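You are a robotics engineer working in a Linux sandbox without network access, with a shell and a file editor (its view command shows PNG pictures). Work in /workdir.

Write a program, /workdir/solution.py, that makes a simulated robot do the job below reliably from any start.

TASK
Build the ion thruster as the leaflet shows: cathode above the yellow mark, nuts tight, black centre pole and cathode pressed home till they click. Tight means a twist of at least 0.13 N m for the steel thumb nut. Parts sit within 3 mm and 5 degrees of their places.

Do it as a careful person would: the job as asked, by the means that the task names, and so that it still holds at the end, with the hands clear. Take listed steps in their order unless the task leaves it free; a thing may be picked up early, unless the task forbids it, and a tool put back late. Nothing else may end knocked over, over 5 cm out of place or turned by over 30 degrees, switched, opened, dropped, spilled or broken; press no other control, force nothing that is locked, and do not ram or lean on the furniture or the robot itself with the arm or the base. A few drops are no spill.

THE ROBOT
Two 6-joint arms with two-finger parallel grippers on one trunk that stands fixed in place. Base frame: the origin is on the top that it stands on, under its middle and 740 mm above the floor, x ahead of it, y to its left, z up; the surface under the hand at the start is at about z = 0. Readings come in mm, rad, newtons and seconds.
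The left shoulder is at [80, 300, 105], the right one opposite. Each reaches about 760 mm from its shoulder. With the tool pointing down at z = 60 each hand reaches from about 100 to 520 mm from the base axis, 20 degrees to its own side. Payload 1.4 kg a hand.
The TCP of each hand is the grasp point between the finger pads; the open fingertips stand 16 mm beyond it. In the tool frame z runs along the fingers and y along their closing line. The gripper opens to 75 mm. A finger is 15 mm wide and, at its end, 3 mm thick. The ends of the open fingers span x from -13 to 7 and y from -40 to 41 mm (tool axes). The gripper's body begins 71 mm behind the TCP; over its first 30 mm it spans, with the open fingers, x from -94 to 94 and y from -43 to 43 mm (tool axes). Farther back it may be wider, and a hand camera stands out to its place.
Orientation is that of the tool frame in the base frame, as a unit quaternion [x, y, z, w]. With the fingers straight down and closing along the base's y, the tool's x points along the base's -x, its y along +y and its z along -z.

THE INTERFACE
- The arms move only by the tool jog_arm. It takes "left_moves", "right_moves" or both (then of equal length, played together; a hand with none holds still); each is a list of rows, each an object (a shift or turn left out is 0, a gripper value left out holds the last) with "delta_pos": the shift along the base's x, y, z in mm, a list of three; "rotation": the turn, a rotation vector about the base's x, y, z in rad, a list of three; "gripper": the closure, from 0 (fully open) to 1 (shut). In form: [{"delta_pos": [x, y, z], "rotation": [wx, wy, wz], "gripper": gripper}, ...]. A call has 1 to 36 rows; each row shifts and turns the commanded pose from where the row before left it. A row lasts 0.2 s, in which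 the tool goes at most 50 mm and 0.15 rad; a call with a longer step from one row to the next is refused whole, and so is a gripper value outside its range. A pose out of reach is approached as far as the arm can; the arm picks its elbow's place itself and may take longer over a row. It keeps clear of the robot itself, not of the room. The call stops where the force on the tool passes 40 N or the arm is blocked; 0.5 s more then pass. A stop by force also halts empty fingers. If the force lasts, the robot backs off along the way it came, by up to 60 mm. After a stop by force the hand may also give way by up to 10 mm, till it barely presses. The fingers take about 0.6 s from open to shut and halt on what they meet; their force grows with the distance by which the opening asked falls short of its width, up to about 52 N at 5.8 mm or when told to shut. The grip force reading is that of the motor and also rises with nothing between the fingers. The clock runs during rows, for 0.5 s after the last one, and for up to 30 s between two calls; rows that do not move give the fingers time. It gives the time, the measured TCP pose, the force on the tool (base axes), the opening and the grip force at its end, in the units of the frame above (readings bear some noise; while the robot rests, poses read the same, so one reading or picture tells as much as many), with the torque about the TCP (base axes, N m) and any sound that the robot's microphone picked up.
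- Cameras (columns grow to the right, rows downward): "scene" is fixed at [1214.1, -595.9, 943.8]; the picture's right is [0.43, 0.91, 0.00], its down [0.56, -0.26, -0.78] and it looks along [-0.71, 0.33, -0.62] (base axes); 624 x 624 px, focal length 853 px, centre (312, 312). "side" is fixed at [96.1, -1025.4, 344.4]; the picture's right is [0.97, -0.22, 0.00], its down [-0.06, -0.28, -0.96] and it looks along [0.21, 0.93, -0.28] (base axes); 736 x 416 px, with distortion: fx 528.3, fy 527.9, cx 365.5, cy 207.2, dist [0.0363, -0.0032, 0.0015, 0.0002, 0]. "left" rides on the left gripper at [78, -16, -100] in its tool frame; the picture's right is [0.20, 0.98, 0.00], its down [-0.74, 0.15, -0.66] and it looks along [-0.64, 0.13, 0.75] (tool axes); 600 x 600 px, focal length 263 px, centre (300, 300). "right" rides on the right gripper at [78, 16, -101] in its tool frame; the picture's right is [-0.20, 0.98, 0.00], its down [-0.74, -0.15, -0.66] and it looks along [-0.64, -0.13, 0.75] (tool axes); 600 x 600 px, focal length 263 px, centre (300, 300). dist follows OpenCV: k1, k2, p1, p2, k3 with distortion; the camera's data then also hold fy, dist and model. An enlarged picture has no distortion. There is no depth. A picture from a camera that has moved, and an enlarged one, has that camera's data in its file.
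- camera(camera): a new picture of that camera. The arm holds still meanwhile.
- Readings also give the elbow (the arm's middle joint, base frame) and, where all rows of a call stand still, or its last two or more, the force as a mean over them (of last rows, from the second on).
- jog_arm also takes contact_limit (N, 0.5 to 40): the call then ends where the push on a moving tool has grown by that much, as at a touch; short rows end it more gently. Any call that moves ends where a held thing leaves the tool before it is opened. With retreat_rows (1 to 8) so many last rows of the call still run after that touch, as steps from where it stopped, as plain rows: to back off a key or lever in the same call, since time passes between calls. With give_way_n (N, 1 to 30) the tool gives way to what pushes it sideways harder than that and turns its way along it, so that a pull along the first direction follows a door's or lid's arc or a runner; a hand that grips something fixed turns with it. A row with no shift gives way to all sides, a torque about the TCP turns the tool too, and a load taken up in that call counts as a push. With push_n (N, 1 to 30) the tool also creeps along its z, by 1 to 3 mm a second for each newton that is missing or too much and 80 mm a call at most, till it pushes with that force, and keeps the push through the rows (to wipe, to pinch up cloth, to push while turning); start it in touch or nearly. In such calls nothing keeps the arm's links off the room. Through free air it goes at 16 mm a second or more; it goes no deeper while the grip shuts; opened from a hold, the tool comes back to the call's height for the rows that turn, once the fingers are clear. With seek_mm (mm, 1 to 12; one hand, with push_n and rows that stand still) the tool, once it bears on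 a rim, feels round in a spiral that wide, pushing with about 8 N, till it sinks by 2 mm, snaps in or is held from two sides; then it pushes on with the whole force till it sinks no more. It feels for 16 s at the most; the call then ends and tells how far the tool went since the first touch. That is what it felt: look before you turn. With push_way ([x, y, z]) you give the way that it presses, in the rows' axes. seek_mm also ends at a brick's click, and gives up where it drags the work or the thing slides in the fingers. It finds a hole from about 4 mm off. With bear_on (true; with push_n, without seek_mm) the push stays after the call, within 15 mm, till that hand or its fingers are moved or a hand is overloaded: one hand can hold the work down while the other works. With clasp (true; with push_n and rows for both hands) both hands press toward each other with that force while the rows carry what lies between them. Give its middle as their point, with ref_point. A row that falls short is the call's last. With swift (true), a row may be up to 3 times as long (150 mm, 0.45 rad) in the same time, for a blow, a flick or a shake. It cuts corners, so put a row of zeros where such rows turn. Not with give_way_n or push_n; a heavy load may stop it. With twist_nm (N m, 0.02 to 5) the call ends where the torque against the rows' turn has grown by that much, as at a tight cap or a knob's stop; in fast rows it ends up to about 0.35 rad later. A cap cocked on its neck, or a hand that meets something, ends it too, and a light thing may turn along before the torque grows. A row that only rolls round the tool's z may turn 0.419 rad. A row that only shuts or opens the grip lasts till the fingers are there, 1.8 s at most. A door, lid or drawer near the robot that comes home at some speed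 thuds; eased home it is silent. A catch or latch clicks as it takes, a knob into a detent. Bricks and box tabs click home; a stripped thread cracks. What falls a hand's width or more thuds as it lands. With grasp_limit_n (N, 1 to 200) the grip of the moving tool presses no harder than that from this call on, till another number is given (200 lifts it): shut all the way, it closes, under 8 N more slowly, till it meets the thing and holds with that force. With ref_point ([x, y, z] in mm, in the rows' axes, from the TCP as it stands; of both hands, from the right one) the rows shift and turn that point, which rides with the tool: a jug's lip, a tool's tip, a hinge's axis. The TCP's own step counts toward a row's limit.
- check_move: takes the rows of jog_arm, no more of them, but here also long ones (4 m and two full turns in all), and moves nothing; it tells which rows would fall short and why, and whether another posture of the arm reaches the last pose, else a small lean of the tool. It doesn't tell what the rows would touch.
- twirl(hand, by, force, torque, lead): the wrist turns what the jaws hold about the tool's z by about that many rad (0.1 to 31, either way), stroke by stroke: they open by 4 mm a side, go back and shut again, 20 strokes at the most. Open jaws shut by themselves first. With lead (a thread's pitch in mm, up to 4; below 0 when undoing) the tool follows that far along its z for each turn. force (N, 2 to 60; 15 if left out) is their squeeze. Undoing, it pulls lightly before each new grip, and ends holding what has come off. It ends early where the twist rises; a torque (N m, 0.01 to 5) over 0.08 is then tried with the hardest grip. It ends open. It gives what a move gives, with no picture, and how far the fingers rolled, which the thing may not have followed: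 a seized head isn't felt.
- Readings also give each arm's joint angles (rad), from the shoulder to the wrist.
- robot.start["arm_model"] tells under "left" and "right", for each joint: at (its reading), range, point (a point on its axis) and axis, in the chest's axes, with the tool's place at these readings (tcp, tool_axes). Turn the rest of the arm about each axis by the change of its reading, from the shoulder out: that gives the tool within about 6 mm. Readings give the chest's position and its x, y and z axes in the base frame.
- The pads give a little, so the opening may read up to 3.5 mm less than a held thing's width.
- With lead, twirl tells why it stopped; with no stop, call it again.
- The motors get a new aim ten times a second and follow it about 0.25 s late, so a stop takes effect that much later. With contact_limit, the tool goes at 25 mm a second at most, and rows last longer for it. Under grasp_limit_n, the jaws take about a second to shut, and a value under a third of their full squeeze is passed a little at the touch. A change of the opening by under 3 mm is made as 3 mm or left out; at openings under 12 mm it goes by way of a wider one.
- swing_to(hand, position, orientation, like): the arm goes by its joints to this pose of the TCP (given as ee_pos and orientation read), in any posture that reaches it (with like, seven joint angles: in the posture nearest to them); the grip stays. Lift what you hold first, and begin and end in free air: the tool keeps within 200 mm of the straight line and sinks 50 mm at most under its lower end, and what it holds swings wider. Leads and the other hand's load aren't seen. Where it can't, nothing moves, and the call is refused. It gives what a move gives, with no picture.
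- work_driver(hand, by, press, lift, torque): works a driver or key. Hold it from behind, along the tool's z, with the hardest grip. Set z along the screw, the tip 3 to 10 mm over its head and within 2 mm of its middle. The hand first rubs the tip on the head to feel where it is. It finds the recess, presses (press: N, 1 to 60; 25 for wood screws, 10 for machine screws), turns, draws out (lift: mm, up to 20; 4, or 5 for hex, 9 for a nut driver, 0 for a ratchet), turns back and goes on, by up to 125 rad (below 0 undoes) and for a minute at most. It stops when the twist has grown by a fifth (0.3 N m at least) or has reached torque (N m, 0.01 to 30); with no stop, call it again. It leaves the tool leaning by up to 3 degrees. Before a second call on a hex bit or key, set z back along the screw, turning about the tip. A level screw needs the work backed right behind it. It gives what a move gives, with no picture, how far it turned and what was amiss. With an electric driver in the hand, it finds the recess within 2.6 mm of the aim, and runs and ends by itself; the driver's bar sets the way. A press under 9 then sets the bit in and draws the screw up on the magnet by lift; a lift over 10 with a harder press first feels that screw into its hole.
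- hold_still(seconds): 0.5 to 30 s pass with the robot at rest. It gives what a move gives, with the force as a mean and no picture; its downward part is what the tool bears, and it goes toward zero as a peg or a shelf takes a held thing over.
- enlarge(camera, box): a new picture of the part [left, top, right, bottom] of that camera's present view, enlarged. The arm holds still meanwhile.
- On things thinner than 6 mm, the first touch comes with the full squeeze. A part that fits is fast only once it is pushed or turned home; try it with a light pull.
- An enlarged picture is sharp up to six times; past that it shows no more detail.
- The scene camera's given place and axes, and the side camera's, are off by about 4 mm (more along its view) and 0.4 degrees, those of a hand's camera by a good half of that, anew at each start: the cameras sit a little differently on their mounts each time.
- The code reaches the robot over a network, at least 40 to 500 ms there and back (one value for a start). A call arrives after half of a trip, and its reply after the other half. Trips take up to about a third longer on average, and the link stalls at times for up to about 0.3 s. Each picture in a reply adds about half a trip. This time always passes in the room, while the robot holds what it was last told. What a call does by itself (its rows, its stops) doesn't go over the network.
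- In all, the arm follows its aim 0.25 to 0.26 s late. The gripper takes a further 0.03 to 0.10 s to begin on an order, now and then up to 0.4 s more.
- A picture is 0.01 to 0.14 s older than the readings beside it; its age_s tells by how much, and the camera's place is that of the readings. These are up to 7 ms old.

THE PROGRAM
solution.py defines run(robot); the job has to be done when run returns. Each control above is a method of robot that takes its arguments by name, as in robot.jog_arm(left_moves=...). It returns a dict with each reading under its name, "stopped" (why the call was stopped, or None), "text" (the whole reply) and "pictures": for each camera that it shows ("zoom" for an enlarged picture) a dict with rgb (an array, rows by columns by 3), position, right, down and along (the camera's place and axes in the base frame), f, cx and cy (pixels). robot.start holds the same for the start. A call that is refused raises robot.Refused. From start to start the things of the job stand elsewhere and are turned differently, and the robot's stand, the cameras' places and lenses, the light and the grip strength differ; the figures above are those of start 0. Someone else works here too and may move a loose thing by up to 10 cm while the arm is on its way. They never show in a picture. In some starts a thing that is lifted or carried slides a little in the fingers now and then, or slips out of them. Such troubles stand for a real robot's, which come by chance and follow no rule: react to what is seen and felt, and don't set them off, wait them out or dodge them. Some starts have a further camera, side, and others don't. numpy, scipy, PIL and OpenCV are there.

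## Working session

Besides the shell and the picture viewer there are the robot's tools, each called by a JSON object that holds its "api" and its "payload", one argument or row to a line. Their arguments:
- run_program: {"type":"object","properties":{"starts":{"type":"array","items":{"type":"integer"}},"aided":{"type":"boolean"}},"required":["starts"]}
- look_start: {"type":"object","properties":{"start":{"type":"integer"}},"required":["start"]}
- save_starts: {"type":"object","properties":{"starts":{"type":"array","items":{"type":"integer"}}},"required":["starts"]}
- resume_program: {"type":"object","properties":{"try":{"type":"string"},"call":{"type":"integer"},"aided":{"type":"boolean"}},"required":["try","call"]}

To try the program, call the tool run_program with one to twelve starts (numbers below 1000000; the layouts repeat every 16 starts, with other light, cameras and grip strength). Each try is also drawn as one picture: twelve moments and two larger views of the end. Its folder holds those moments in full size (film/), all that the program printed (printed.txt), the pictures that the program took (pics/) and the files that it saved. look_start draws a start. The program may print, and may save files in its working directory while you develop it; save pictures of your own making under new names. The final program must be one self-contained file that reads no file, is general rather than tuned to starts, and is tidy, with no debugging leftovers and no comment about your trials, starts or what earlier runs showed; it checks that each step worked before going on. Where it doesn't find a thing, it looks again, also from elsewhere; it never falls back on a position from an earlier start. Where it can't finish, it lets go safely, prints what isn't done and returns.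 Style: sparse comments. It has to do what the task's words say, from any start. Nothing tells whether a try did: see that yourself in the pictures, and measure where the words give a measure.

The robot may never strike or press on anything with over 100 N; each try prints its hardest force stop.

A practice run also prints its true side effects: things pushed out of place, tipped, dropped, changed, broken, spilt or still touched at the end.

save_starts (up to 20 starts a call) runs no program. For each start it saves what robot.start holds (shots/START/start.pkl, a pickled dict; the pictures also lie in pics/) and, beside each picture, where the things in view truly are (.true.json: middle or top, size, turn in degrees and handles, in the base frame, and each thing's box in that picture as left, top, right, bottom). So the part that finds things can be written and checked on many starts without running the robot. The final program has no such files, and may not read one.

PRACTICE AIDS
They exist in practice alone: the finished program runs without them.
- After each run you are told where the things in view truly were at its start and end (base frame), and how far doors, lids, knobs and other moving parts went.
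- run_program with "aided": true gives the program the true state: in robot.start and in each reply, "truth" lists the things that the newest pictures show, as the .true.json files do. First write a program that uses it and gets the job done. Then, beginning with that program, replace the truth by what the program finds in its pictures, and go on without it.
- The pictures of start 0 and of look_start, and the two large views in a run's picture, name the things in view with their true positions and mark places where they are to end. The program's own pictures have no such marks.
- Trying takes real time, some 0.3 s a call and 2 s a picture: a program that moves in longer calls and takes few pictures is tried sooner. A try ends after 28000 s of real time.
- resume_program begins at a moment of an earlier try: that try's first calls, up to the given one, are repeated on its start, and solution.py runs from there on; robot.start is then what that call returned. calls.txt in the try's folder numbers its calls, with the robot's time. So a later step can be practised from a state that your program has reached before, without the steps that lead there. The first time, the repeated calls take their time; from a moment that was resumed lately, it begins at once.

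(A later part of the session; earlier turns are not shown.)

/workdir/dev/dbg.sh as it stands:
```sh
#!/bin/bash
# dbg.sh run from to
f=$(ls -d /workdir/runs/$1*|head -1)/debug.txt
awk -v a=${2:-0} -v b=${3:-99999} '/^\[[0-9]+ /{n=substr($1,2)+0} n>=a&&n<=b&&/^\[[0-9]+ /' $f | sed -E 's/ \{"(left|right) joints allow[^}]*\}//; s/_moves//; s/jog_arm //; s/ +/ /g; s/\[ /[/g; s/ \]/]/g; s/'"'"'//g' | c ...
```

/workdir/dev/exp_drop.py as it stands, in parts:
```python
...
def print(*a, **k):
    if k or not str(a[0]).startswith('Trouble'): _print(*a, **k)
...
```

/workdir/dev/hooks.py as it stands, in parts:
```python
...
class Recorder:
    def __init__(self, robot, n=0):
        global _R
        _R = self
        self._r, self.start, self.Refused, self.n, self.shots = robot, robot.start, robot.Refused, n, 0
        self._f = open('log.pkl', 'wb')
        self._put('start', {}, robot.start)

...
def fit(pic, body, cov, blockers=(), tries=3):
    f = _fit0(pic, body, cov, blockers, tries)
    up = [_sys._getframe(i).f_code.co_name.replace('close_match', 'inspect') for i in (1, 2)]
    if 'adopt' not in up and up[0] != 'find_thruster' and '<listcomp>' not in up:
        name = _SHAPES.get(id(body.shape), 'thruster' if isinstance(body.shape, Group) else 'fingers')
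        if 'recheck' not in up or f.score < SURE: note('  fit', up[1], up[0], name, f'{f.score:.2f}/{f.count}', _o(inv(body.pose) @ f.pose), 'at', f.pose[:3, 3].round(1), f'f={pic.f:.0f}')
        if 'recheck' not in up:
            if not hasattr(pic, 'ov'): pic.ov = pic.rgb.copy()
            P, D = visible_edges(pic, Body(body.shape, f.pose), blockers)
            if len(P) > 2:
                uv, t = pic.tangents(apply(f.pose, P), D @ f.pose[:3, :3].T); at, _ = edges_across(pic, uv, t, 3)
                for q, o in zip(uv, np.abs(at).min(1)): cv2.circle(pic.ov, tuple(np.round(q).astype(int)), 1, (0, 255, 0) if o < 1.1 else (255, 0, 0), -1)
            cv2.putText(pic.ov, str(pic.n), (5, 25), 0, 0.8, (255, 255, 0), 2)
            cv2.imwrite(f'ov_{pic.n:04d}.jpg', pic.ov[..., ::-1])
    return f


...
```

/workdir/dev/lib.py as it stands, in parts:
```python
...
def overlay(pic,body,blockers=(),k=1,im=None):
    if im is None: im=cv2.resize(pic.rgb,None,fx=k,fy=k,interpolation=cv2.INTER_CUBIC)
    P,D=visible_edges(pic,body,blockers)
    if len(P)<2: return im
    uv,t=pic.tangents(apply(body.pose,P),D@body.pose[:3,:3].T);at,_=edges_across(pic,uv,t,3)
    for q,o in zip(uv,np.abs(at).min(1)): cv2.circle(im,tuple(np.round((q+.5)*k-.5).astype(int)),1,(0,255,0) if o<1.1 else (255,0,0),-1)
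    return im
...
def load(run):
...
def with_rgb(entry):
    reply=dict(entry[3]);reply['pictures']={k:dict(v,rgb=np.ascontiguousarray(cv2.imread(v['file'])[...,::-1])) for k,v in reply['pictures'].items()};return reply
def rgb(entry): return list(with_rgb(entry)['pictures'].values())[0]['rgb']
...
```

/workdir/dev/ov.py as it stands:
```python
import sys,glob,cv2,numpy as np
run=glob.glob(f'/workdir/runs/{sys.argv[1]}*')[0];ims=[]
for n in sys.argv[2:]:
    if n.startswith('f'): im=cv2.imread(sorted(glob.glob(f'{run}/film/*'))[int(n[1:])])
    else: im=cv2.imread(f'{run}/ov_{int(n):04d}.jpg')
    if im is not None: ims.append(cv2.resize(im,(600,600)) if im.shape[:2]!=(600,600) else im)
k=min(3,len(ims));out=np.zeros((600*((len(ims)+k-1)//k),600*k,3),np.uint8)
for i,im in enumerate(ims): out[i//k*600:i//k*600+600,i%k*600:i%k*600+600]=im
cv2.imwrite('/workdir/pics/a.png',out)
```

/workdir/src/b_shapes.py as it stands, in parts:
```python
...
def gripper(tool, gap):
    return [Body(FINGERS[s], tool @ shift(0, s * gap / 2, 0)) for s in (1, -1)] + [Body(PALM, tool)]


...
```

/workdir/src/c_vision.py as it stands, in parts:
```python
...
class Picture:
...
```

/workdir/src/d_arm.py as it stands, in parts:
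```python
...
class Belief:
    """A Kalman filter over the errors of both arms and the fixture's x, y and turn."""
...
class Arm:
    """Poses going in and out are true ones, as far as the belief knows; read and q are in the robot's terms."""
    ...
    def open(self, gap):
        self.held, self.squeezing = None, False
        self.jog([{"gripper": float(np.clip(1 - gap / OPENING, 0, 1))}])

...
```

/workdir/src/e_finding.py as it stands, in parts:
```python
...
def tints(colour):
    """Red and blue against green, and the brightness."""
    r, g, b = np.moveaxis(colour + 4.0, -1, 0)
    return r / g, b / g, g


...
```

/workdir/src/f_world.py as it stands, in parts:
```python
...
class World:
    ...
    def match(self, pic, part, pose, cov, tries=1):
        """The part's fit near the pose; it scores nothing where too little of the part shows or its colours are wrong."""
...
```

```bash
cd /workdir; dev/e <<'EOF'
sub('c_vision','''    def __init__(self, data):
        self.rgb, self.f = data["rgb"], data["f"]''','''    def __init__(self, data, balance=1.0):
        self.rgb, self.f = (data["rgb"] * balance).astype(np.float32), data["f"]''')
sub('c_vision','cv2.GaussianBlur(self.rgb.astype(np.float32), (0, 0), 0.8)','cv2.GaussianBlur(self.rgb, (0, 0), 0.8)')
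sub('d_arm','''        self.given_mount = self.mount = inv(self.read) @ self.lens.pose
''','''        self.given_mount = self.mount = inv(self.read) @ self.lens.pose
        self.lens.hand = gripper(self.read, self.gap)
        grey = self.lens.soft[self.lens.free == 0] + 1  # the gripper shows the camera's colour cast
        self.balance = np.median(grey[:, 1:2] / grey, 0)
''')
sub('d_arm','pic = Picture(data)','pic = Picture(data, self.balance)')
EOF
sed -i 's/pic.ov = pic.rgb.copy()/pic.ov = pic.rgb.clip(0, 255).astype(np.uint8)/' dev/hooks.py
sed -i 's/im=cv2.resize(pic.rgb,None/im=cv2.resize(pic.rgb.clip(0,255).astype(np.uint8),None/' dev/lib.py
cat >> dev/hooks.py <<'EOF'
    for a in b.arms: a.__dict__.setdefault('balance', 1.0)
EOF
tail -8 dev/hooks.py
cd dev; cat > cast3.py <<'EOF'
from lib import *
import os
runs={}
for d in sorted(os.listdir('/workdir/runs')):
    m=re.match(r'(\d+)_start(\d+)$',d)
    if m and os.path.exists(f'/workdir/runs/{d}/pics/000_scene.png'): runs[int(m[2])]=d
for s,d in sorted(runs.items()):
    e=pickle.load(open(f'/workdir/runs/{d}/log.pkl','rb'))
    for k,v in e[3]['pictures'].items(): v['file']=f'/workdir/runs/{d}/pics/000_{k}.png'
    class R: start=with_rgb(e)
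    out=[]
    for side in ('left','right'):
        try: a=Arm(R,side,Belief())
        except KeyError: continue
        c=Picture(R.start['pictures'][side],a.balance).soft[::4,::4].reshape(-1,3)
        red,blue,light=tints(c)
        g=(red<0.85)&(blue>0.7)&(blue<1.2)&(light>60)
        out.append(f'{np.median(red[g]):.2f} {np.median(blue[g]):.2f}')
    print(s,*out,end='; ')
EOF
python cast3.py
```

```text
    return b
STATE = None
def upgrade(b):
    B = b.world.belief
    if len(B.x) == 65:
        N = Belief(); idx = np.r_[0:31, 34:65, 68:71]; N.x[idx] = B.x; N.P[np.ix_(idx, idx)] = B.P; B.x, B.P = N.x, N.P
        for a in b.arms: a.errors = np.arange(len(DOUBT)) + len(DOUBT) * (a.side == "right")
    for a in b.arms: a.__dict__.setdefault('balance', 1.0)
0 0.65 1.03 0.65 1.03; 1 0.63 1.03 0.65 1.02; 2 0.64 1.03 0.66 1.03; 3 0.66 1.02 0.65 1.03; 4 0.66 1.02 0.64 1.03; 5 0.65 1.04 0.65 1.04; 6 0.65 1.03 0.64 1.04; 7 0.67 1.03 0.66 1.03; 8 0.65 1.03 0.64 1.03; 9 0.64 1.03 0.64 1.03; 10 0.67 1.02 0.66 1.02; 11 0.64 1.03 0.65 1.03; 12 0.64 1.03 0.64 1.03; 13 0.65 1.03 0.65 1.03; 14 0.65 1.04 0.64 1.04; 15 0.66 1.03 0.65 1.03; 16 0.65 1.03 0.65 1.03; 17 0.62 1.04 0.65 1.02; 18 0.63 1.02 0.64 1.02; 19 0.66 1.03 0.64 1.03; 20 0.65 1.02 0.64 1.03; 21 0.65 1.04 0.65 1.03; 22 0.66 1.04 0.65 1.04; 23 0.67 1.03 0.66 1.03; 24 0.65 1.03 0.65 1.03; 25 0.64 1.03 0.64 1.03; 26 0.65 1.02 0.64 1.03; 27 0.65 1.03 0.65 1.03; 28 0.64 1.03 0.65 1.03; 29 0.65 1.03 0.65 1.03; 30 0.64 1.02 0.63 1.02; 31 0.67 1.03 0.65 1.04; 32 0.66 1.03 0.66 1.01; 33 0.63 1.04 0.65 1.03; 34 0.64 1.03 0.66 1.03; 35 0.66 1.03 0.65 1.04; 36 0.66 1.04 0.65 1.04; 37 0.66 1.04 0.66 1.03; 38 0.65 1.03 0.65 1.03; 39 0.66 1.03 0.65 1.03; 
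```

```bash
cd /workdir; grep -nE "install TROUBLE|SAVED|heard" runs/029_start29/debug.txt | cut -c1-120 | sed -n 1,60p
```

```text
155:[102 266s] SAVED 102 survey
203:[128 315s] SAVED 128 s1
244:[150 375s] SAVED 150 s2
265:[156 390s] install TROUBLE the anode ring is not where it was
312:[183 450s] SAVED 183 s3
362:[212 500s]     jog_arm {'right_moves': 8, 'push_n': 14, 'push_way': [0, 0, -1]} [ 390.5 -108.   112.1] F [ 1.5  0.8 
370:[216 504s] SAVED 216 s4
416:[241 547s] SAVED 241 s5
503:[290 643s] SAVED 290 s6
549:[315 693s] SAVED 315 s7
607:[348 755s]     jog_arm {'right_moves': 14} [231.6 -45.  162. ] F [0.1 0.9 0.2] M [ 0.04  0.02 -0.02] gap 0.0 19.2 {'
610:[348 755s] install TROUBLE the large coil slipped out of the fingers
694:[399 862s] SAVED 399 s8
739:[423 903s] SAVED 423 s9
890:[517 1074s] SAVED 517 s10
1054:[622 1253s] SAVED 622 s11
1176:[699 1430s] SAVED 699 s12
1302:[778 1631s] SAVED 778 s13
1332:[791 1666s] install TROUBLE the cathode slipped out of the fingers
1355:[799 1704s] install TROUBLE the cathode can't be reached
1376:[805 1748s] install TROUBLE the cathode can't be reached
1397:[811 1793s] install TROUBLE the cathode can't be reached
1418:[817 1840s] install TROUBLE the cathode can't be reached
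1454:[831 1908s] install TROUBLE the cathode has moved
1468:[832 1933s] install TROUBLE the cathode can't be reached
1503:[846 2009s] install TROUBLE the cathode has moved
1517:[847 2035s] install TROUBLE the cathode can't be reached
1548:[857 2094s] install TROUBLE the cathode can't be reached
1569:[863 2141s] install TROUBLE the cathode can't be reached
1590:[869 2193s] install TROUBLE the cathode can't be reached
```

{"api": "save_starts", "payload": {
  "starts": [1000,1001,1002,1003,1004,1005,1006,1007,1008,1009,1010,1011,1012,1013,1014,1015,1016,1017,1018,1019]
}}

```text
shots/1000: start.pkl, pics/000_scene.true.json, pics/000_right.true.json, pics/000_left.true.json, pics/000_side.true.json
shots/1001: start.pkl, pics/000_scene.true.json, pics/000_right.true.json, pics/000_left.true.json, pics/000_side.true.json
shots/1002: start.pkl, pics/000_scene.true.json, pics/000_right.true.json, pics/000_left.true.json, pics/000_side.true.json
shots/1003: start.pkl, pics/000_scene.true.json, pics/000_right.true.json, pics/000_left.true.json, pics/000_side.true.json
shots/1004: start.pkl, pics/000_scene.true.json, pics/000_right.true.json, pics/000_left.true.json, pics/000_side.true.json
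shots/1005: start.pkl, pics/000_scene.true.json, pics/000_right.true.json, pics/000_left.true.json, pics/000_side.true.json
shots/1006: start.pkl, pics/000_scene.true.json, pics/000_right.true.json, pics/000_left.true.json, pics/000_side.true.json
shots/1007: start.pkl, pics/000_scene.true.json, pics/000_right.true.json, pics/000_left.true.json, pics/000_side.true.json
shots/1008: start.pkl, pics/000_scene.true.json, pics/000_right.true.json, pics/000_left.true.json, pics/000_side.true.json
shots/1009: start.pkl, pics/000_scene.true.json, pics/000_right.true.json, pics/000_left.true.json, pics/000_side.true.json
shots/1010: start.pkl, pics/000_scene.true.json, pics/000_right.true.json, pics/000_left.true.json, pics/000_side.true.json
shots/1011: start.pkl, pics/000_scene.true.json, pics/000_right.true.json, pics/000_left.true.json, pics/000_side.true.json
shots/1012: start.pkl, pics/000_scene.true.json, pics/000_right.true.json, pics/000_left.true.json, pics/000_side.true.json
shots/1013: start.pkl, pics/000_scene.true.json, pics/000_right.true.json, pics/000_left.true.json, pics/000_side.true.json
shots/1014: start.pkl, pics/000_scene.true.json, pics/000_right.true.json, pics/000_left.true.json, pics/000_side.true.json
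shots/1015: start.pkl, pics/000_scene.true.json, pics/000_right.true.json, pics/000_left.true.json, pics/000_side.true.json
shots/1016: start.pkl, pics/000_scene.true.json, pics/000_right.true.json, pics/000_left.true.json, pics/000_side.true.json
shots/1017: start.pkl, pics/000_scene.true.json, pics/000_right.true.json, pics/000_left.true.json, pics/000_side.true.json
shots/1018: start.pkl, pics/000_scene.true.json, pics/000_right.true.json, pics/000_left.true.json, pics/000_side.true.json
shots/1019: start.pkl, pics/000_scene.true.json, pics/000_right.true.json, pics/000_left.true.json, pics/000_side.true.json
```

```bash
cd /workdir; dev/dbg.sh 029_start29 778 833 190 | grep -v "sight_thr" | head -120; python dev/ov.py 029_start29 796 797 798 799 f11 831
```

```text
[778 1631s] fit g examine thumb nut 0.83/197 [-0.74 0.37 1.12 -0.12 -0.07 -0.] at [349.3 -141.2 87.1] f=1178
[778 1631s] examine -> True
[778 1631s] SAVED 778 s13
[778 1631s] install seat cathode[39.5 0. 8.]
[778 1631s] mount seat cathode[39.5 0. 8.]
[778 1631s] fetch seat cathode[39.5 0. 8.]
[778 1631s] locate cathode
[778 1631s] search cathode 3
[778 1631s] locate -> [cathode@[246. -178. 7.]]
[778 1631s] plan cathode@[246. -178. 7.] site[387. -143. 92.]
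[778 1637s] relays cathode@[246. -178. 7.] site[387. -143. 92.]
[778 1637s] relays -> [[site[178. -564. 8.], site[178. -564. 8.], site[387. -143. 92.], 0.70], [site[226. -68. 8.], site[226. -68. 8.], site[387. -143. 92.], 0.70], [site[130. -580. 8.], sit
[778 1641s] plan -> opt(cost=2.90 arm=right above=[0.6 -0.06 2.18 1.08 0.22 1.2] part=cathode@[246. -178. 7.] goal=site[387. -143. 92.])
[779 1649s] {right: 10} [237.8 -172. 150.1] F [1.7 0.2 1.2] M [0.04 0.04 0.02] gap 26.5 0.0 
[780 1650s] fit recheck match cathode 0.53/237 [4.56 2.6 0.49 11.34 -10.69 -0.15] at [267.3 -191.9 13.5] f=263
[781 1651s] fit inspect match cathode 0.93/235 [0.46 -1.81 0.46 -0.01 -0.64 -0.] at [266.2 -193.9 7.9] f=1435
[781 1651s] scan 1.4s + [] - []
[781 1652s] grasp right cathode@[245. -179. 7.] [11.7 0. 41.5 -0. -102. -0.] opt(cost=1.74 above=[0.61 -0.07 2.19 1.08 0.23 1.21] gap=28.00)
[782 1654s] {right: 1} [237.3 -172.3 150.] F [-0.1 -0.4 0.4] M [0.03 0.02 -0.01] gap 26.5 0.0 
[783 1655s] {right: 7} [233.8 -177. 49.1] F [0.4 -0.9 0.6] M [-0.02 0.02 -0.02] gap 26.5 0.1 
[784 1656s] fit inspect match cathode 0.91/218 [-0.93 -0.17 -0.1 -0.01 0.21 -0.] at [266.4 -194. 8.2] f=1410
[785 1658s] {right: 3, contact_limit: 12} [234.5 -176.2 24.6] F [-0.4 1. 0.8] M [-0.01 0.01 -0.01] gap 26.5 0.1 
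[786 1658s] fit inspect match cathode 0.91/216 [0.18 -0.34 -0.18 -0.05 0.02 -0.] at [266.4 -194.3 8.6] f=1518
[787 1659s] {right: 1, contact_limit: 12} [233.9 -176.1 17.9] F [-0.9 0. 4.] M [0.07 -0.06 -0.02] gap 26.5 0.1 
[788 1661s] {right: 1, grasp_limit_n: 50} [234.4 -175.4 17.5] F [1.3 1.1 2.4] M [-0.04 -0.03 0.03] gap 12.6 46.2 
[789 1663s] {right: 3} [234.2 -176.2 45.6] F [-0.7 1.3 -1.2] M [0.01 -0.02 0.] gap 12.6 46.5 
[790 1664s] {right: 1} [234.4 -175.4 48.3] F [-0.1 -0.5 -0.4] M [-0.01 0.02 0.02] gap 12.6 46.3 
[790 1664s] fetch -> right
[790 1664s] bring right .
[791 1666s] {right: 27} [241. -169.8 99.7] F [0.4 -0.2 -0.6] M [0.07 -0.01 -0.03] gap 0.0 17.9 {stopped: row 4 (right hand): the held thing left the tool, stopped in row 4 (right hand): the 
[791 1666s] bring TROUBLE the cathode slipped out of the fingers
[791 1666s] mount TROUBLE the cathode slipped out of the fingers
[791 1666s] install TROUBLE the cathode slipped out of the fingers
[791 1666s] recover
[792 1667s] {right: 1} [240.9 -169.8 99.6] F [-0.6 -0.2 0.1] M [-0.01 0.01 -0.02] gap 8.2 0.0 
[793 1669s] {right: 7} [242. -169.5 134.3] F [-0.7 -1.4 -0.8] M [0.01 0.05 -0.01] gap 8.2 0.1 
[793 1669s] install seat cathode[39.5 0. 8.]
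[793 1669s] mount seat cathode[39.5 0. 8.]
[793 1669s] fetch seat cathode[39.5 0. 8.]
[793 1669s] locate cathode
[793 1669s] search cathode 10
[794 1672s] {right: 17} [238.6 -160.9 165.4] F [-0.6 -0.8 -1.2] M [0.02 -0.01 -0.05] gap 8.2 0.0 
[795 1673s] {right: 1} [238.1 -160.7 165.4] F [0.7 0.3 1.] M [0. -0.02 0.01] gap 75.1 0.2 
[797 1677s] scan 0.2s + [] - []
[799 1680s] fit inspect match cathode 0.86/187 [3.2 -0.36 -7.28 0.64 -3. -0.02] at [213. -147.7 51.4] f=1579
[799 1680s] fit inspect match cathode 0.58/184 [7.65 1.63 19.09 0.2 -0.38 -0.] at [207.2 -153. 18.5] f=1579
[799 1680s] fit inspect match cathode 0.50/166 [1.81 1.33 0.07 0.23 3.83 -0.01] at [212.2 -149.8 -0.5] f=1579
[799 1680s] tile 798 cathode [cathode@[213. -148. 26.] 0.86 tilt 180]
[799 1680s] locate -> [cathode@[213. -148. 26.]]
[799 1680s] plan cathode@[213. -148. 26.] site[387. -143. 92.]
[799 1680s] relays cathode@[213. -148. 26.] site[387. -143. 92.]
[799 1680s] relays -> [[site[178. -564. 8.], site[178. -564. 8.], site[387. -143. 92.], 0.70], [site[226. -68. 8.], site[226. -68. 8.], site[387. -143. 92.], 0.70], [site[130. -580. 8.], sit
[799 1704s] fetch TROUBLE the cathode cant be reached
[799 1704s] mount TROUBLE the cathode cant be reached
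[799 1704s] install TROUBLE the cathode cant be reached
[799 1704s] recover
[799 1704s] install seat cathode[39.5 0. 8.]
[799 1704s] mount seat cathode[39.5 0. 8.]
[799 1704s] fetch seat cathode[39.5 0. 8.]
[799 1704s] locate cathode
[799 1704s] search cathode 10
[800 1717s] {right: 2} [239. -160.4 164.9] F [-1.6 -1.3 -1.] M [0.02 0.01 0.01] gap 75.1 0.1 
[801 1718s] {right: 1} [239. -160.4 164.9] F [-0.5 -0.7 -0.8] M [-0.02 0. 0.] gap 75.1 0.0 
[803 1721s] scan 0.2s + [] - []
[805 1724s] fit inspect match cathode 0.90/185 [0.22 -0.04 -1.81 1.31 11.5 0.] at [213. -147.8 51.9] f=1579
[805 1724s] fit inspect match cathode 0.56/182 [7.45 0.4 19.05 0.05 -0.12 0.] at [207.5 -152.9 18.9] f=1579
[805 1724s] fit inspect match cathode 0.47/146 [0.19 0.87 -1.39 0.56 6.61 0.03] at [213.4 -148.6 -1.5] f=1579
[805 1724s] tile 804 cathode [cathode@[213. -148. 26.] 0.90 tilt 180]
[805 1724s] locate -> [cathode@[213. -148. 26.]]
[805 1724s] plan cathode@[213. -148. 26.] site[387. -143. 92.]
[805 1724s] relays cathode@[213. -148. 26.] site[387. -143. 92.]
[805 1724s] relays -> [[site[178. -564. 8.], site[178. -564. 8.], site[387. -143. 92.], 0.70], [site[226. -68. 8.], site[226. -68. 8.], site[387. -143. 92.], 0.70], [site[130. -580. 8.], sit
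[805 1748s] fetch TROUBLE the cathode cant be reached
[805 1748s] mount TROUBLE the cathode cant be reached
[805 1748s] install TROUBLE the cathode cant be reached
[805 1748s] recover
[805 1748s] install seat cathode[39.5 0. 8.]
[805 1748s] mount seat cathode[39.5 0. 8.]
[805 1748s] fetch seat cathode[39.5 0. 8.]
[805 1748s] locate cathode
[805 1748s] search cathode 10
[806 1761s] {right: 2} [239.2 -160. 164.8] F [-0.2 -0.3 -0.8] M [0.03 -0.02 0.03] gap 75.1 0.0 
[807 1762s] {right: 1} [239.2 -160. 164.8] F [-0.2 -0.8 -1.] M [0.03 0. 0.03] gap 75.1 0.1 
[809 1766s] scan 0.2s + [] - []
[811 1768s] fit inspect match cathode 0.91/185 [0.73 -0.39 -2.41 -0.63 -0.26 -0.] at [213. -147.7 51.7] f=1579
[811 1768s] fit inspect match cathode 0.47/168 [2.74 0.4 -1.65 -1.42 1.87 -0.] at [210.6 -149.1 -1.9] f=1579
[811 1769s] fit inspect match cathode 0.44/157 [1. 1.54 0.73 -0.55 4.41 0.01] at [212.6 -149.6 0.5] f=1579
[811 1769s] tile 810 cathode [cathode@[213. -148. 26.] 0.91 tilt 180]
[811 1769s] locate -> [cathode@[213. -148. 26.]]
[811 1769s] plan cathode@[213. -148. 26.] site[387. -143. 92.]
[811 1769s] relays cathode@[213. -148. 26.] site[387. -143. 92.]
[811 1769s] relays -> [[site[178. -564. 8.], site[178. -564. 8.], site[387. -143. 92.], 0.70], [site[178. -36. 8.], site[178. -36. 8.], site[387. -143. 92.], 0.70], [site[226. -68. 8.], site
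[811 1793s] fetch TROUBLE the cathode cant be reached
[811 1793s] mount TROUBLE the cathode cant be reached
[811 1793s] install TROUBLE the cathode cant be reached
[811 1793s] recover
[811 1793s] install seat cathode[39.5 0. 8.]
[811 1793s] mount seat cathode[39.5 0. 8.]
[811 1793s] fetch seat cathode[39.5 0. 8.]
[811 1793s] locate cathode
[811 1793s] search cathode 10
[812 1807s] {right: 2} [239. -159.3 165.1] F [1.2 -0.6 -0.1] M [-0.03 0. 0.02] gap 75.1 0.1 
[813 1807s] {right: 1} [238.9 -159.2 165.] F [-0.5 0.5 0.2] M [0.01 0. 0.05] gap 75.1 0.0 
[815 1812s] scan 0.2s + [] - []
[817 1815s] fit inspect match cathode 0.90/186 [0.78 0.02 -2.44 -0.41 -0.33 0.] at [213. -147.8 51.6] f=1579
[817 1815s] fit inspect match cathode 0.54/182 [7.06 -1.27 17.81 -0.41 -0.38 -0.] at [207.4 -152.3 17.4] f=1579
[817 1815s] fit inspect match cathode 0.44/189 [10.51 -1.42 19.24 -0.58 -3.65 -0.01] at [205.1 -154.8 18.9] f=1579
[817 1815s] tile 816 cathode [cathode@[213. -148. 26.] 0.90 tilt 180]
[817 1815s] locate -> [cathode@[213. -148. 26.]]
[817 1815s] plan cathode@[213. -148. 26.] site[387. -143. 92.]
[817 1815s] relays cathode@[213. -148. 26.] site[387. -143. 92.]
[817 1815s] relays -> [[site[178. -564. 8.], site[178. -564. 8.], site[387. -143. 92.], 0.70], [site[178. -36. 8.], site[178. -36. 8.], site[387. -143. 92.], 0.70], [site[226. -68. 8.], site
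[817 1840s] fetch TROUBLE the cathode cant be reached
[817 1840s] mount TROUBLE the cathode cant be reached
[817 1840s] install TROUBLE the cathode cant be reached
[817 1840s] recover
[817 1840s] install seat cathode[39.5 0. 8.]
[817 1840s] mount seat cathode[39.5 0. 8.]
[817 1840s] fetch seat cathode[39.5 0. 8.]
[817 1840s] locate cathode[ WARN:0@0.010] global loadsave.cpp:275 findDecoder imread_('/workdir/runs/029_start29/ov_0797.jpg'): can't open/read file: check file path/integrity
[ WARN:0@0.010] global loadsave.cpp:275 findDecoder imread_('/workdir/runs/029_start29/ov_0798.jpg'): can't open/read file: check file path/integrity
```

View /workdir/pics/a.png

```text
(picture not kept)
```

```bash
cd /workdir; cat src/g_planning*
```

```text
# ---------------------------------------------------------------- planning

SPIN = 10 * DEG
SPINS = yaw(np.arange(36) * SPIN)
LEANS = np.arange(-174, 181, 6) * DEG  # about the closing line; above 0 the camera's side goes down
TUCKED = np.array([-0.25, 1.5, 1.35, 0.0, 0.0])
LINK_RADIUS, RISE, SLACK = 48.0, 30.0, 0.1


@cache
def hand_shape(gap):
    return Group([*gripper(np.eye(4), gap), Body(CAMERA, np.eye(4))])


def lowest(tools, points):
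    return (tools[..., 2, :3] @ points.T).min(-1) + tools[..., 2, 3]


def between(stops, step=0.08):
    legs = [np.linspace(a, b, 2 + int(np.abs(b - a).max() / step))[1:] for a, b in zip(stops, stops[1:])]
    return np.vstack([stops[0], *legs])


def lifted(arm, q, height, load=None):
    """The postures, raised about the shoulder till the hand and its load are above the height."""
    q, points = np.array(q), hand_shape(OPENING).corners
    if load is not None:
        points = np.vstack([points, apply(load.pose, load.shape.corners)])
    for _ in range(4):
        tools = arm.tool_at(q)
        lever = norm(tools[..., :2, 3] - arm.base[:2, 3], axis=-1).clip(150)
        q[..., 1] -= (height - lowest(tools, points)).clip(0) / lever
    return q


def clearance(arm, postures, gap, obstacles):
    """How near the hand and the links come to the bench and the obstacles."""
    tools, least = arm.tool_at(postures), np.inf
    joints = linkage(postures)
    motor = joints[3] + 60 * (yaw(postures[:, 0]) @ pitch(postures[:, 1:4].sum(1) - np.pi))[:, :3, 0]
    links = np.vstack([*np.linspace(joints[1], joints[2], 6), joints[3], motor])
    links = apply(arm.base, links)
    P = np.vstack([apply(T, hand_shape(gap).points) for T in tools])
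    lo, hi = P.min(0) - 10, P.max(0) + 10
    for b in obstacles:
        if np.all((b.middle + b.shape.radius > lo) & (b.middle - b.shape.radius < hi)):
            least = min(least, b.clearance(P, 10))
        if b.shape.hi[2] > 200:
            least = min(least, b.clearance(links, 60) - LINK_RADIUS)
    return min(least, P[:, 2].min(), links[:, 2].min() - LINK_RADIUS)


class Option:
    def __init__(self, cost, **details):
        self.cost = cost
        self.__dict__.update(details)


def cheapest(bounds, exact, limit=np.inf):
    """The best of the options exact(i), of which none costs less than bounds[i]."""
    best = None
    for i in np.argsort(bounds):
        if bounds[i] >= limit - SLACK:
            break
        option = exact(i, limit)
        if option and option.cost < limit:
            best, limit = option, option.cost
    return best


class Site:
    """A pose at which a part is taken or put, by a straight way that is rise long.

    At a seat, fussy weighs the tool's slant, and the camera should look down on it.
    """

    def __init__(self, world, kind, pose, rise=RISE, spares=(7.0, 3.5, 1.5), without=(), fussy=0.0):
        self.kind, self.rise, self.spares, self.fussy, self.height = kind, rise, spares, fussy, world.safe_height()
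        self.poses = pose[None] if kind is PLATE else pose @ SPINS
        if kind.reversible and pose[2, 2] < 0.5:
            self.poses = np.vstack([self.poses, self.poses @ kind.flip])
        self.count, self.known, self.fumbles = len(self.poses), {}, world.fumbles
        self.obstacles = world.things(*without) + world.trays + MOUNTS

    def tipped(self):
        """The same site on the bench, where the part may also be let go aslant, to settle by itself."""
        site, middle = copy(self), shift(*self.kind.shape.middle)
        poses = np.vstack([self.poses @ middle @ pitch(a * DEG) @ inv(middle) for a in (0, 9, -9, 18, -18)])
        site.poses = shift(0, 0, -lowest(poses, self.kind.shape.corners)) @ poses
        return site

    def bounds(self, arm, grips):
        """What the slant and the strain on the joints cost, for each grip and each spin of the part."""
        tools = self.poses @ grips[:, None]
        table = np.full(tools.shape[:2], np.inf)
        k, i = np.nonzero((lowest(tools, hand_shape(self.kind.width).corners) > 0.5) & (np.abs(tools[..., 2, 1]) < 0.7))
        tools = tools[k, i]
        low, high = arm.joints(tools), arm.joints(shift(0, 0, self.rise) @ tools)
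        room, slant = np.minimum(arm.margin(low), arm.margin(high)), angle(tools[:, :3, 2], -UP)
        cost = (1 - room / 0.16).clip(0) ** 2 + 0.15 * np.abs(low[:, 4]) + 0.06 * low[:, 5] ** 2
        cost += 0.15 * slant + self.fussy * (0.5 * slant + 2 * slant ** 2)
        cost += (self.fussy > 0) * ((self.poses[0, 2, 3] + 25 - (tools @ arm.mount)[:, 2, 3]) / 15).clip(0, 2)
        cost += 2 * angle(self.poses[i, :3, 2], self.poses[i % self.count, :3, 2])
        cost += 0.3 * (np.abs(grips[k, 2] @ [0, 0, PAD, 1] - self.kind.grips[0]) > 0.1)
        cost += 0.7 * sum(norm((tools - T)[:, :3] / [0.6, 0.6, 0.6, 30], axis=(1, 2)) < 1 for T in self.fumbles)
        table[k, i] = np.where(room > 0.03, cost, np.inf)
        return table

    def approach(self, arm, tool):
        """The gap with the best room on the way to the tool's pose, what the lack of room costs, and the posture above."""
        way = arm.joints(shift(0, 0, np.linspace(0, self.rise, 2 + int(self.rise / 12))) @ tool)
        best = (None, np.inf, way[-1])
        for extra, spare in zip((0, 0.5, 1.3), self.spares):
            gap = self.kind.span(inv(self.poses[0]) @ tool) + 2 * spare
            room = clearance(arm, way[:1], gap, self.obstacles) if extra < best[1] else 0
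            if room < -6:
                break
            if room > 0.5:
                arc = between([way[-1], lifted(arm, way[-1], self.height)], 0.07)
                room = min(room, clearance(arm, np.vstack([way[1:], arc[1:]]), gap, self.obstacles))
            if room > 0.5 and extra + crowding(room) < best[1]:
                best = (gap, extra + crowding(room), way[-1])
        return best

    def stance(self, arm, grip, bounds, limit=np.inf):
        def exact(i, limit):
            tool = self.poses[i] @ grip
            key = arm.side, tool.tobytes()
                self.known[key] = self.approach(arm, tool)
            gap, cost, above = self.known[key]
            return Option(bounds[i] + cost, pose=self.poses[i % self.count], tool=tool, above=above, gap=gap)

        return cheapest(bounds, exact, limit)


def crowding(room):
    return max(0.0, 1 - room / 6) ** 2 * 2


@cache
def grips_of(kind):
    """The poses that the tool may have in the frame of a part that it holds, across it or by its ends."""
    sides = shift(BORE_X, 0, 0) @ yaw(np.array([90, -90]) * DEG) if kind is PLATE else np.eye(4)[None]
    ends = [shift(0, 0, kind.height / 2) @ yaw(spin) @ roll(np.array([90, -90]) * DEG) @ shift(0, 0, 2)
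            for spin in np.arange(0, 1, 0.25) * SPIN if kind is not PLATE]
    return np.vstack([side @ shift(0, 0, z) @ pitch(-LEANS) for z in kind.grips for side in sides] + ends) @ DOWN @ shift(0, 0, -PAD)


def pokes_at(kind):
    """The same for a push on its top with the lower edge of the shut fingertips."""
    edge = 0.6 + 5 * np.sign(LEANS)
    return shift(0, 0, kind.height) @ pitch(-LEANS) @ DOWN @ shift(-edge, 0, -TIP)


def serve(arms, grips, sites, limit=np.inf):
    """The arm and grip that serve all the sites best, with a stance for each."""
    tables = [[site.bounds(arm, grips) for site in sites] for arm in arms]
    least = np.array([[t.min(1) for t in table] for table in tables])

    def exact(i, limit):
        (a, k), cost, stances = divmod(i, len(grips)), 0.0, []
        for n, site in enumerate(sites):
            stances.append(site.stance(arms[a], grips[k], tables[a][n][k], limit - cost - least[a, n + 1:, k].sum()))
            if not stances[-1]:
                return None
            cost += stances[-1].cost
        return Option(cost, arm=arms[a], grip=grips[k], stance=stances[0])

    return cheapest(least.sum(1).ravel(), exact, limit)


def route(world, arm, goal, load):
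    """Postures from where the arm is to straight above the goal, over everything that stands on the bench."""
    tucks = [np.r_[q[0], TUCKED] for q in (arm.q, goal)]
    for stops in ([arm.q, goal], [arm.q, *tucks, goal]):
        level = lifted(arm, between(stops), world.safe_height(), load)
        if clearance(arm, level[1:], OPENING, world.easels + MOUNTS) > min(8, clearance(arm, level[[0, -1]], OPENING, world.easels + MOUNTS) - 1):
            break
    return np.vstack([between([arm.q, level[0]])[1:], level[1:]])


def overhead(arm, azimuth, radius, height=150.0, lean=0.0):
    return arm.joints(arm.base @ yaw(azimuth) @ shift(radius, 0, height) @ pitch(-lean) @ DOWN)


def viewpoints(world, arm, spot, nearest=20):
    """Different postures from which the hand camera sees the spot, the nearest first."""
    local, used = apply(inv(arm.base), spot), []
    for back, aside, lean in product(range(nearest, 460, 60), (0, 0.35, -0.35), np.array([0, 10, 20, 30]) * DEG):
        q = overhead(arm, heading(local) + aside, max(150, norm(local[:2]) - back - 150 * np.tan(lean)), world.safe_height() + 30, lean)
        if (arm.margin(q) > 0.08 and all(np.abs(q - u).max() > 0.3 for u in used) and arm.view(spot[None], q).all()
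                and clearance(arm, q[None], OPENING, world.easels + MOUNTS) > 9):
            used.append(q)
            yield q
```

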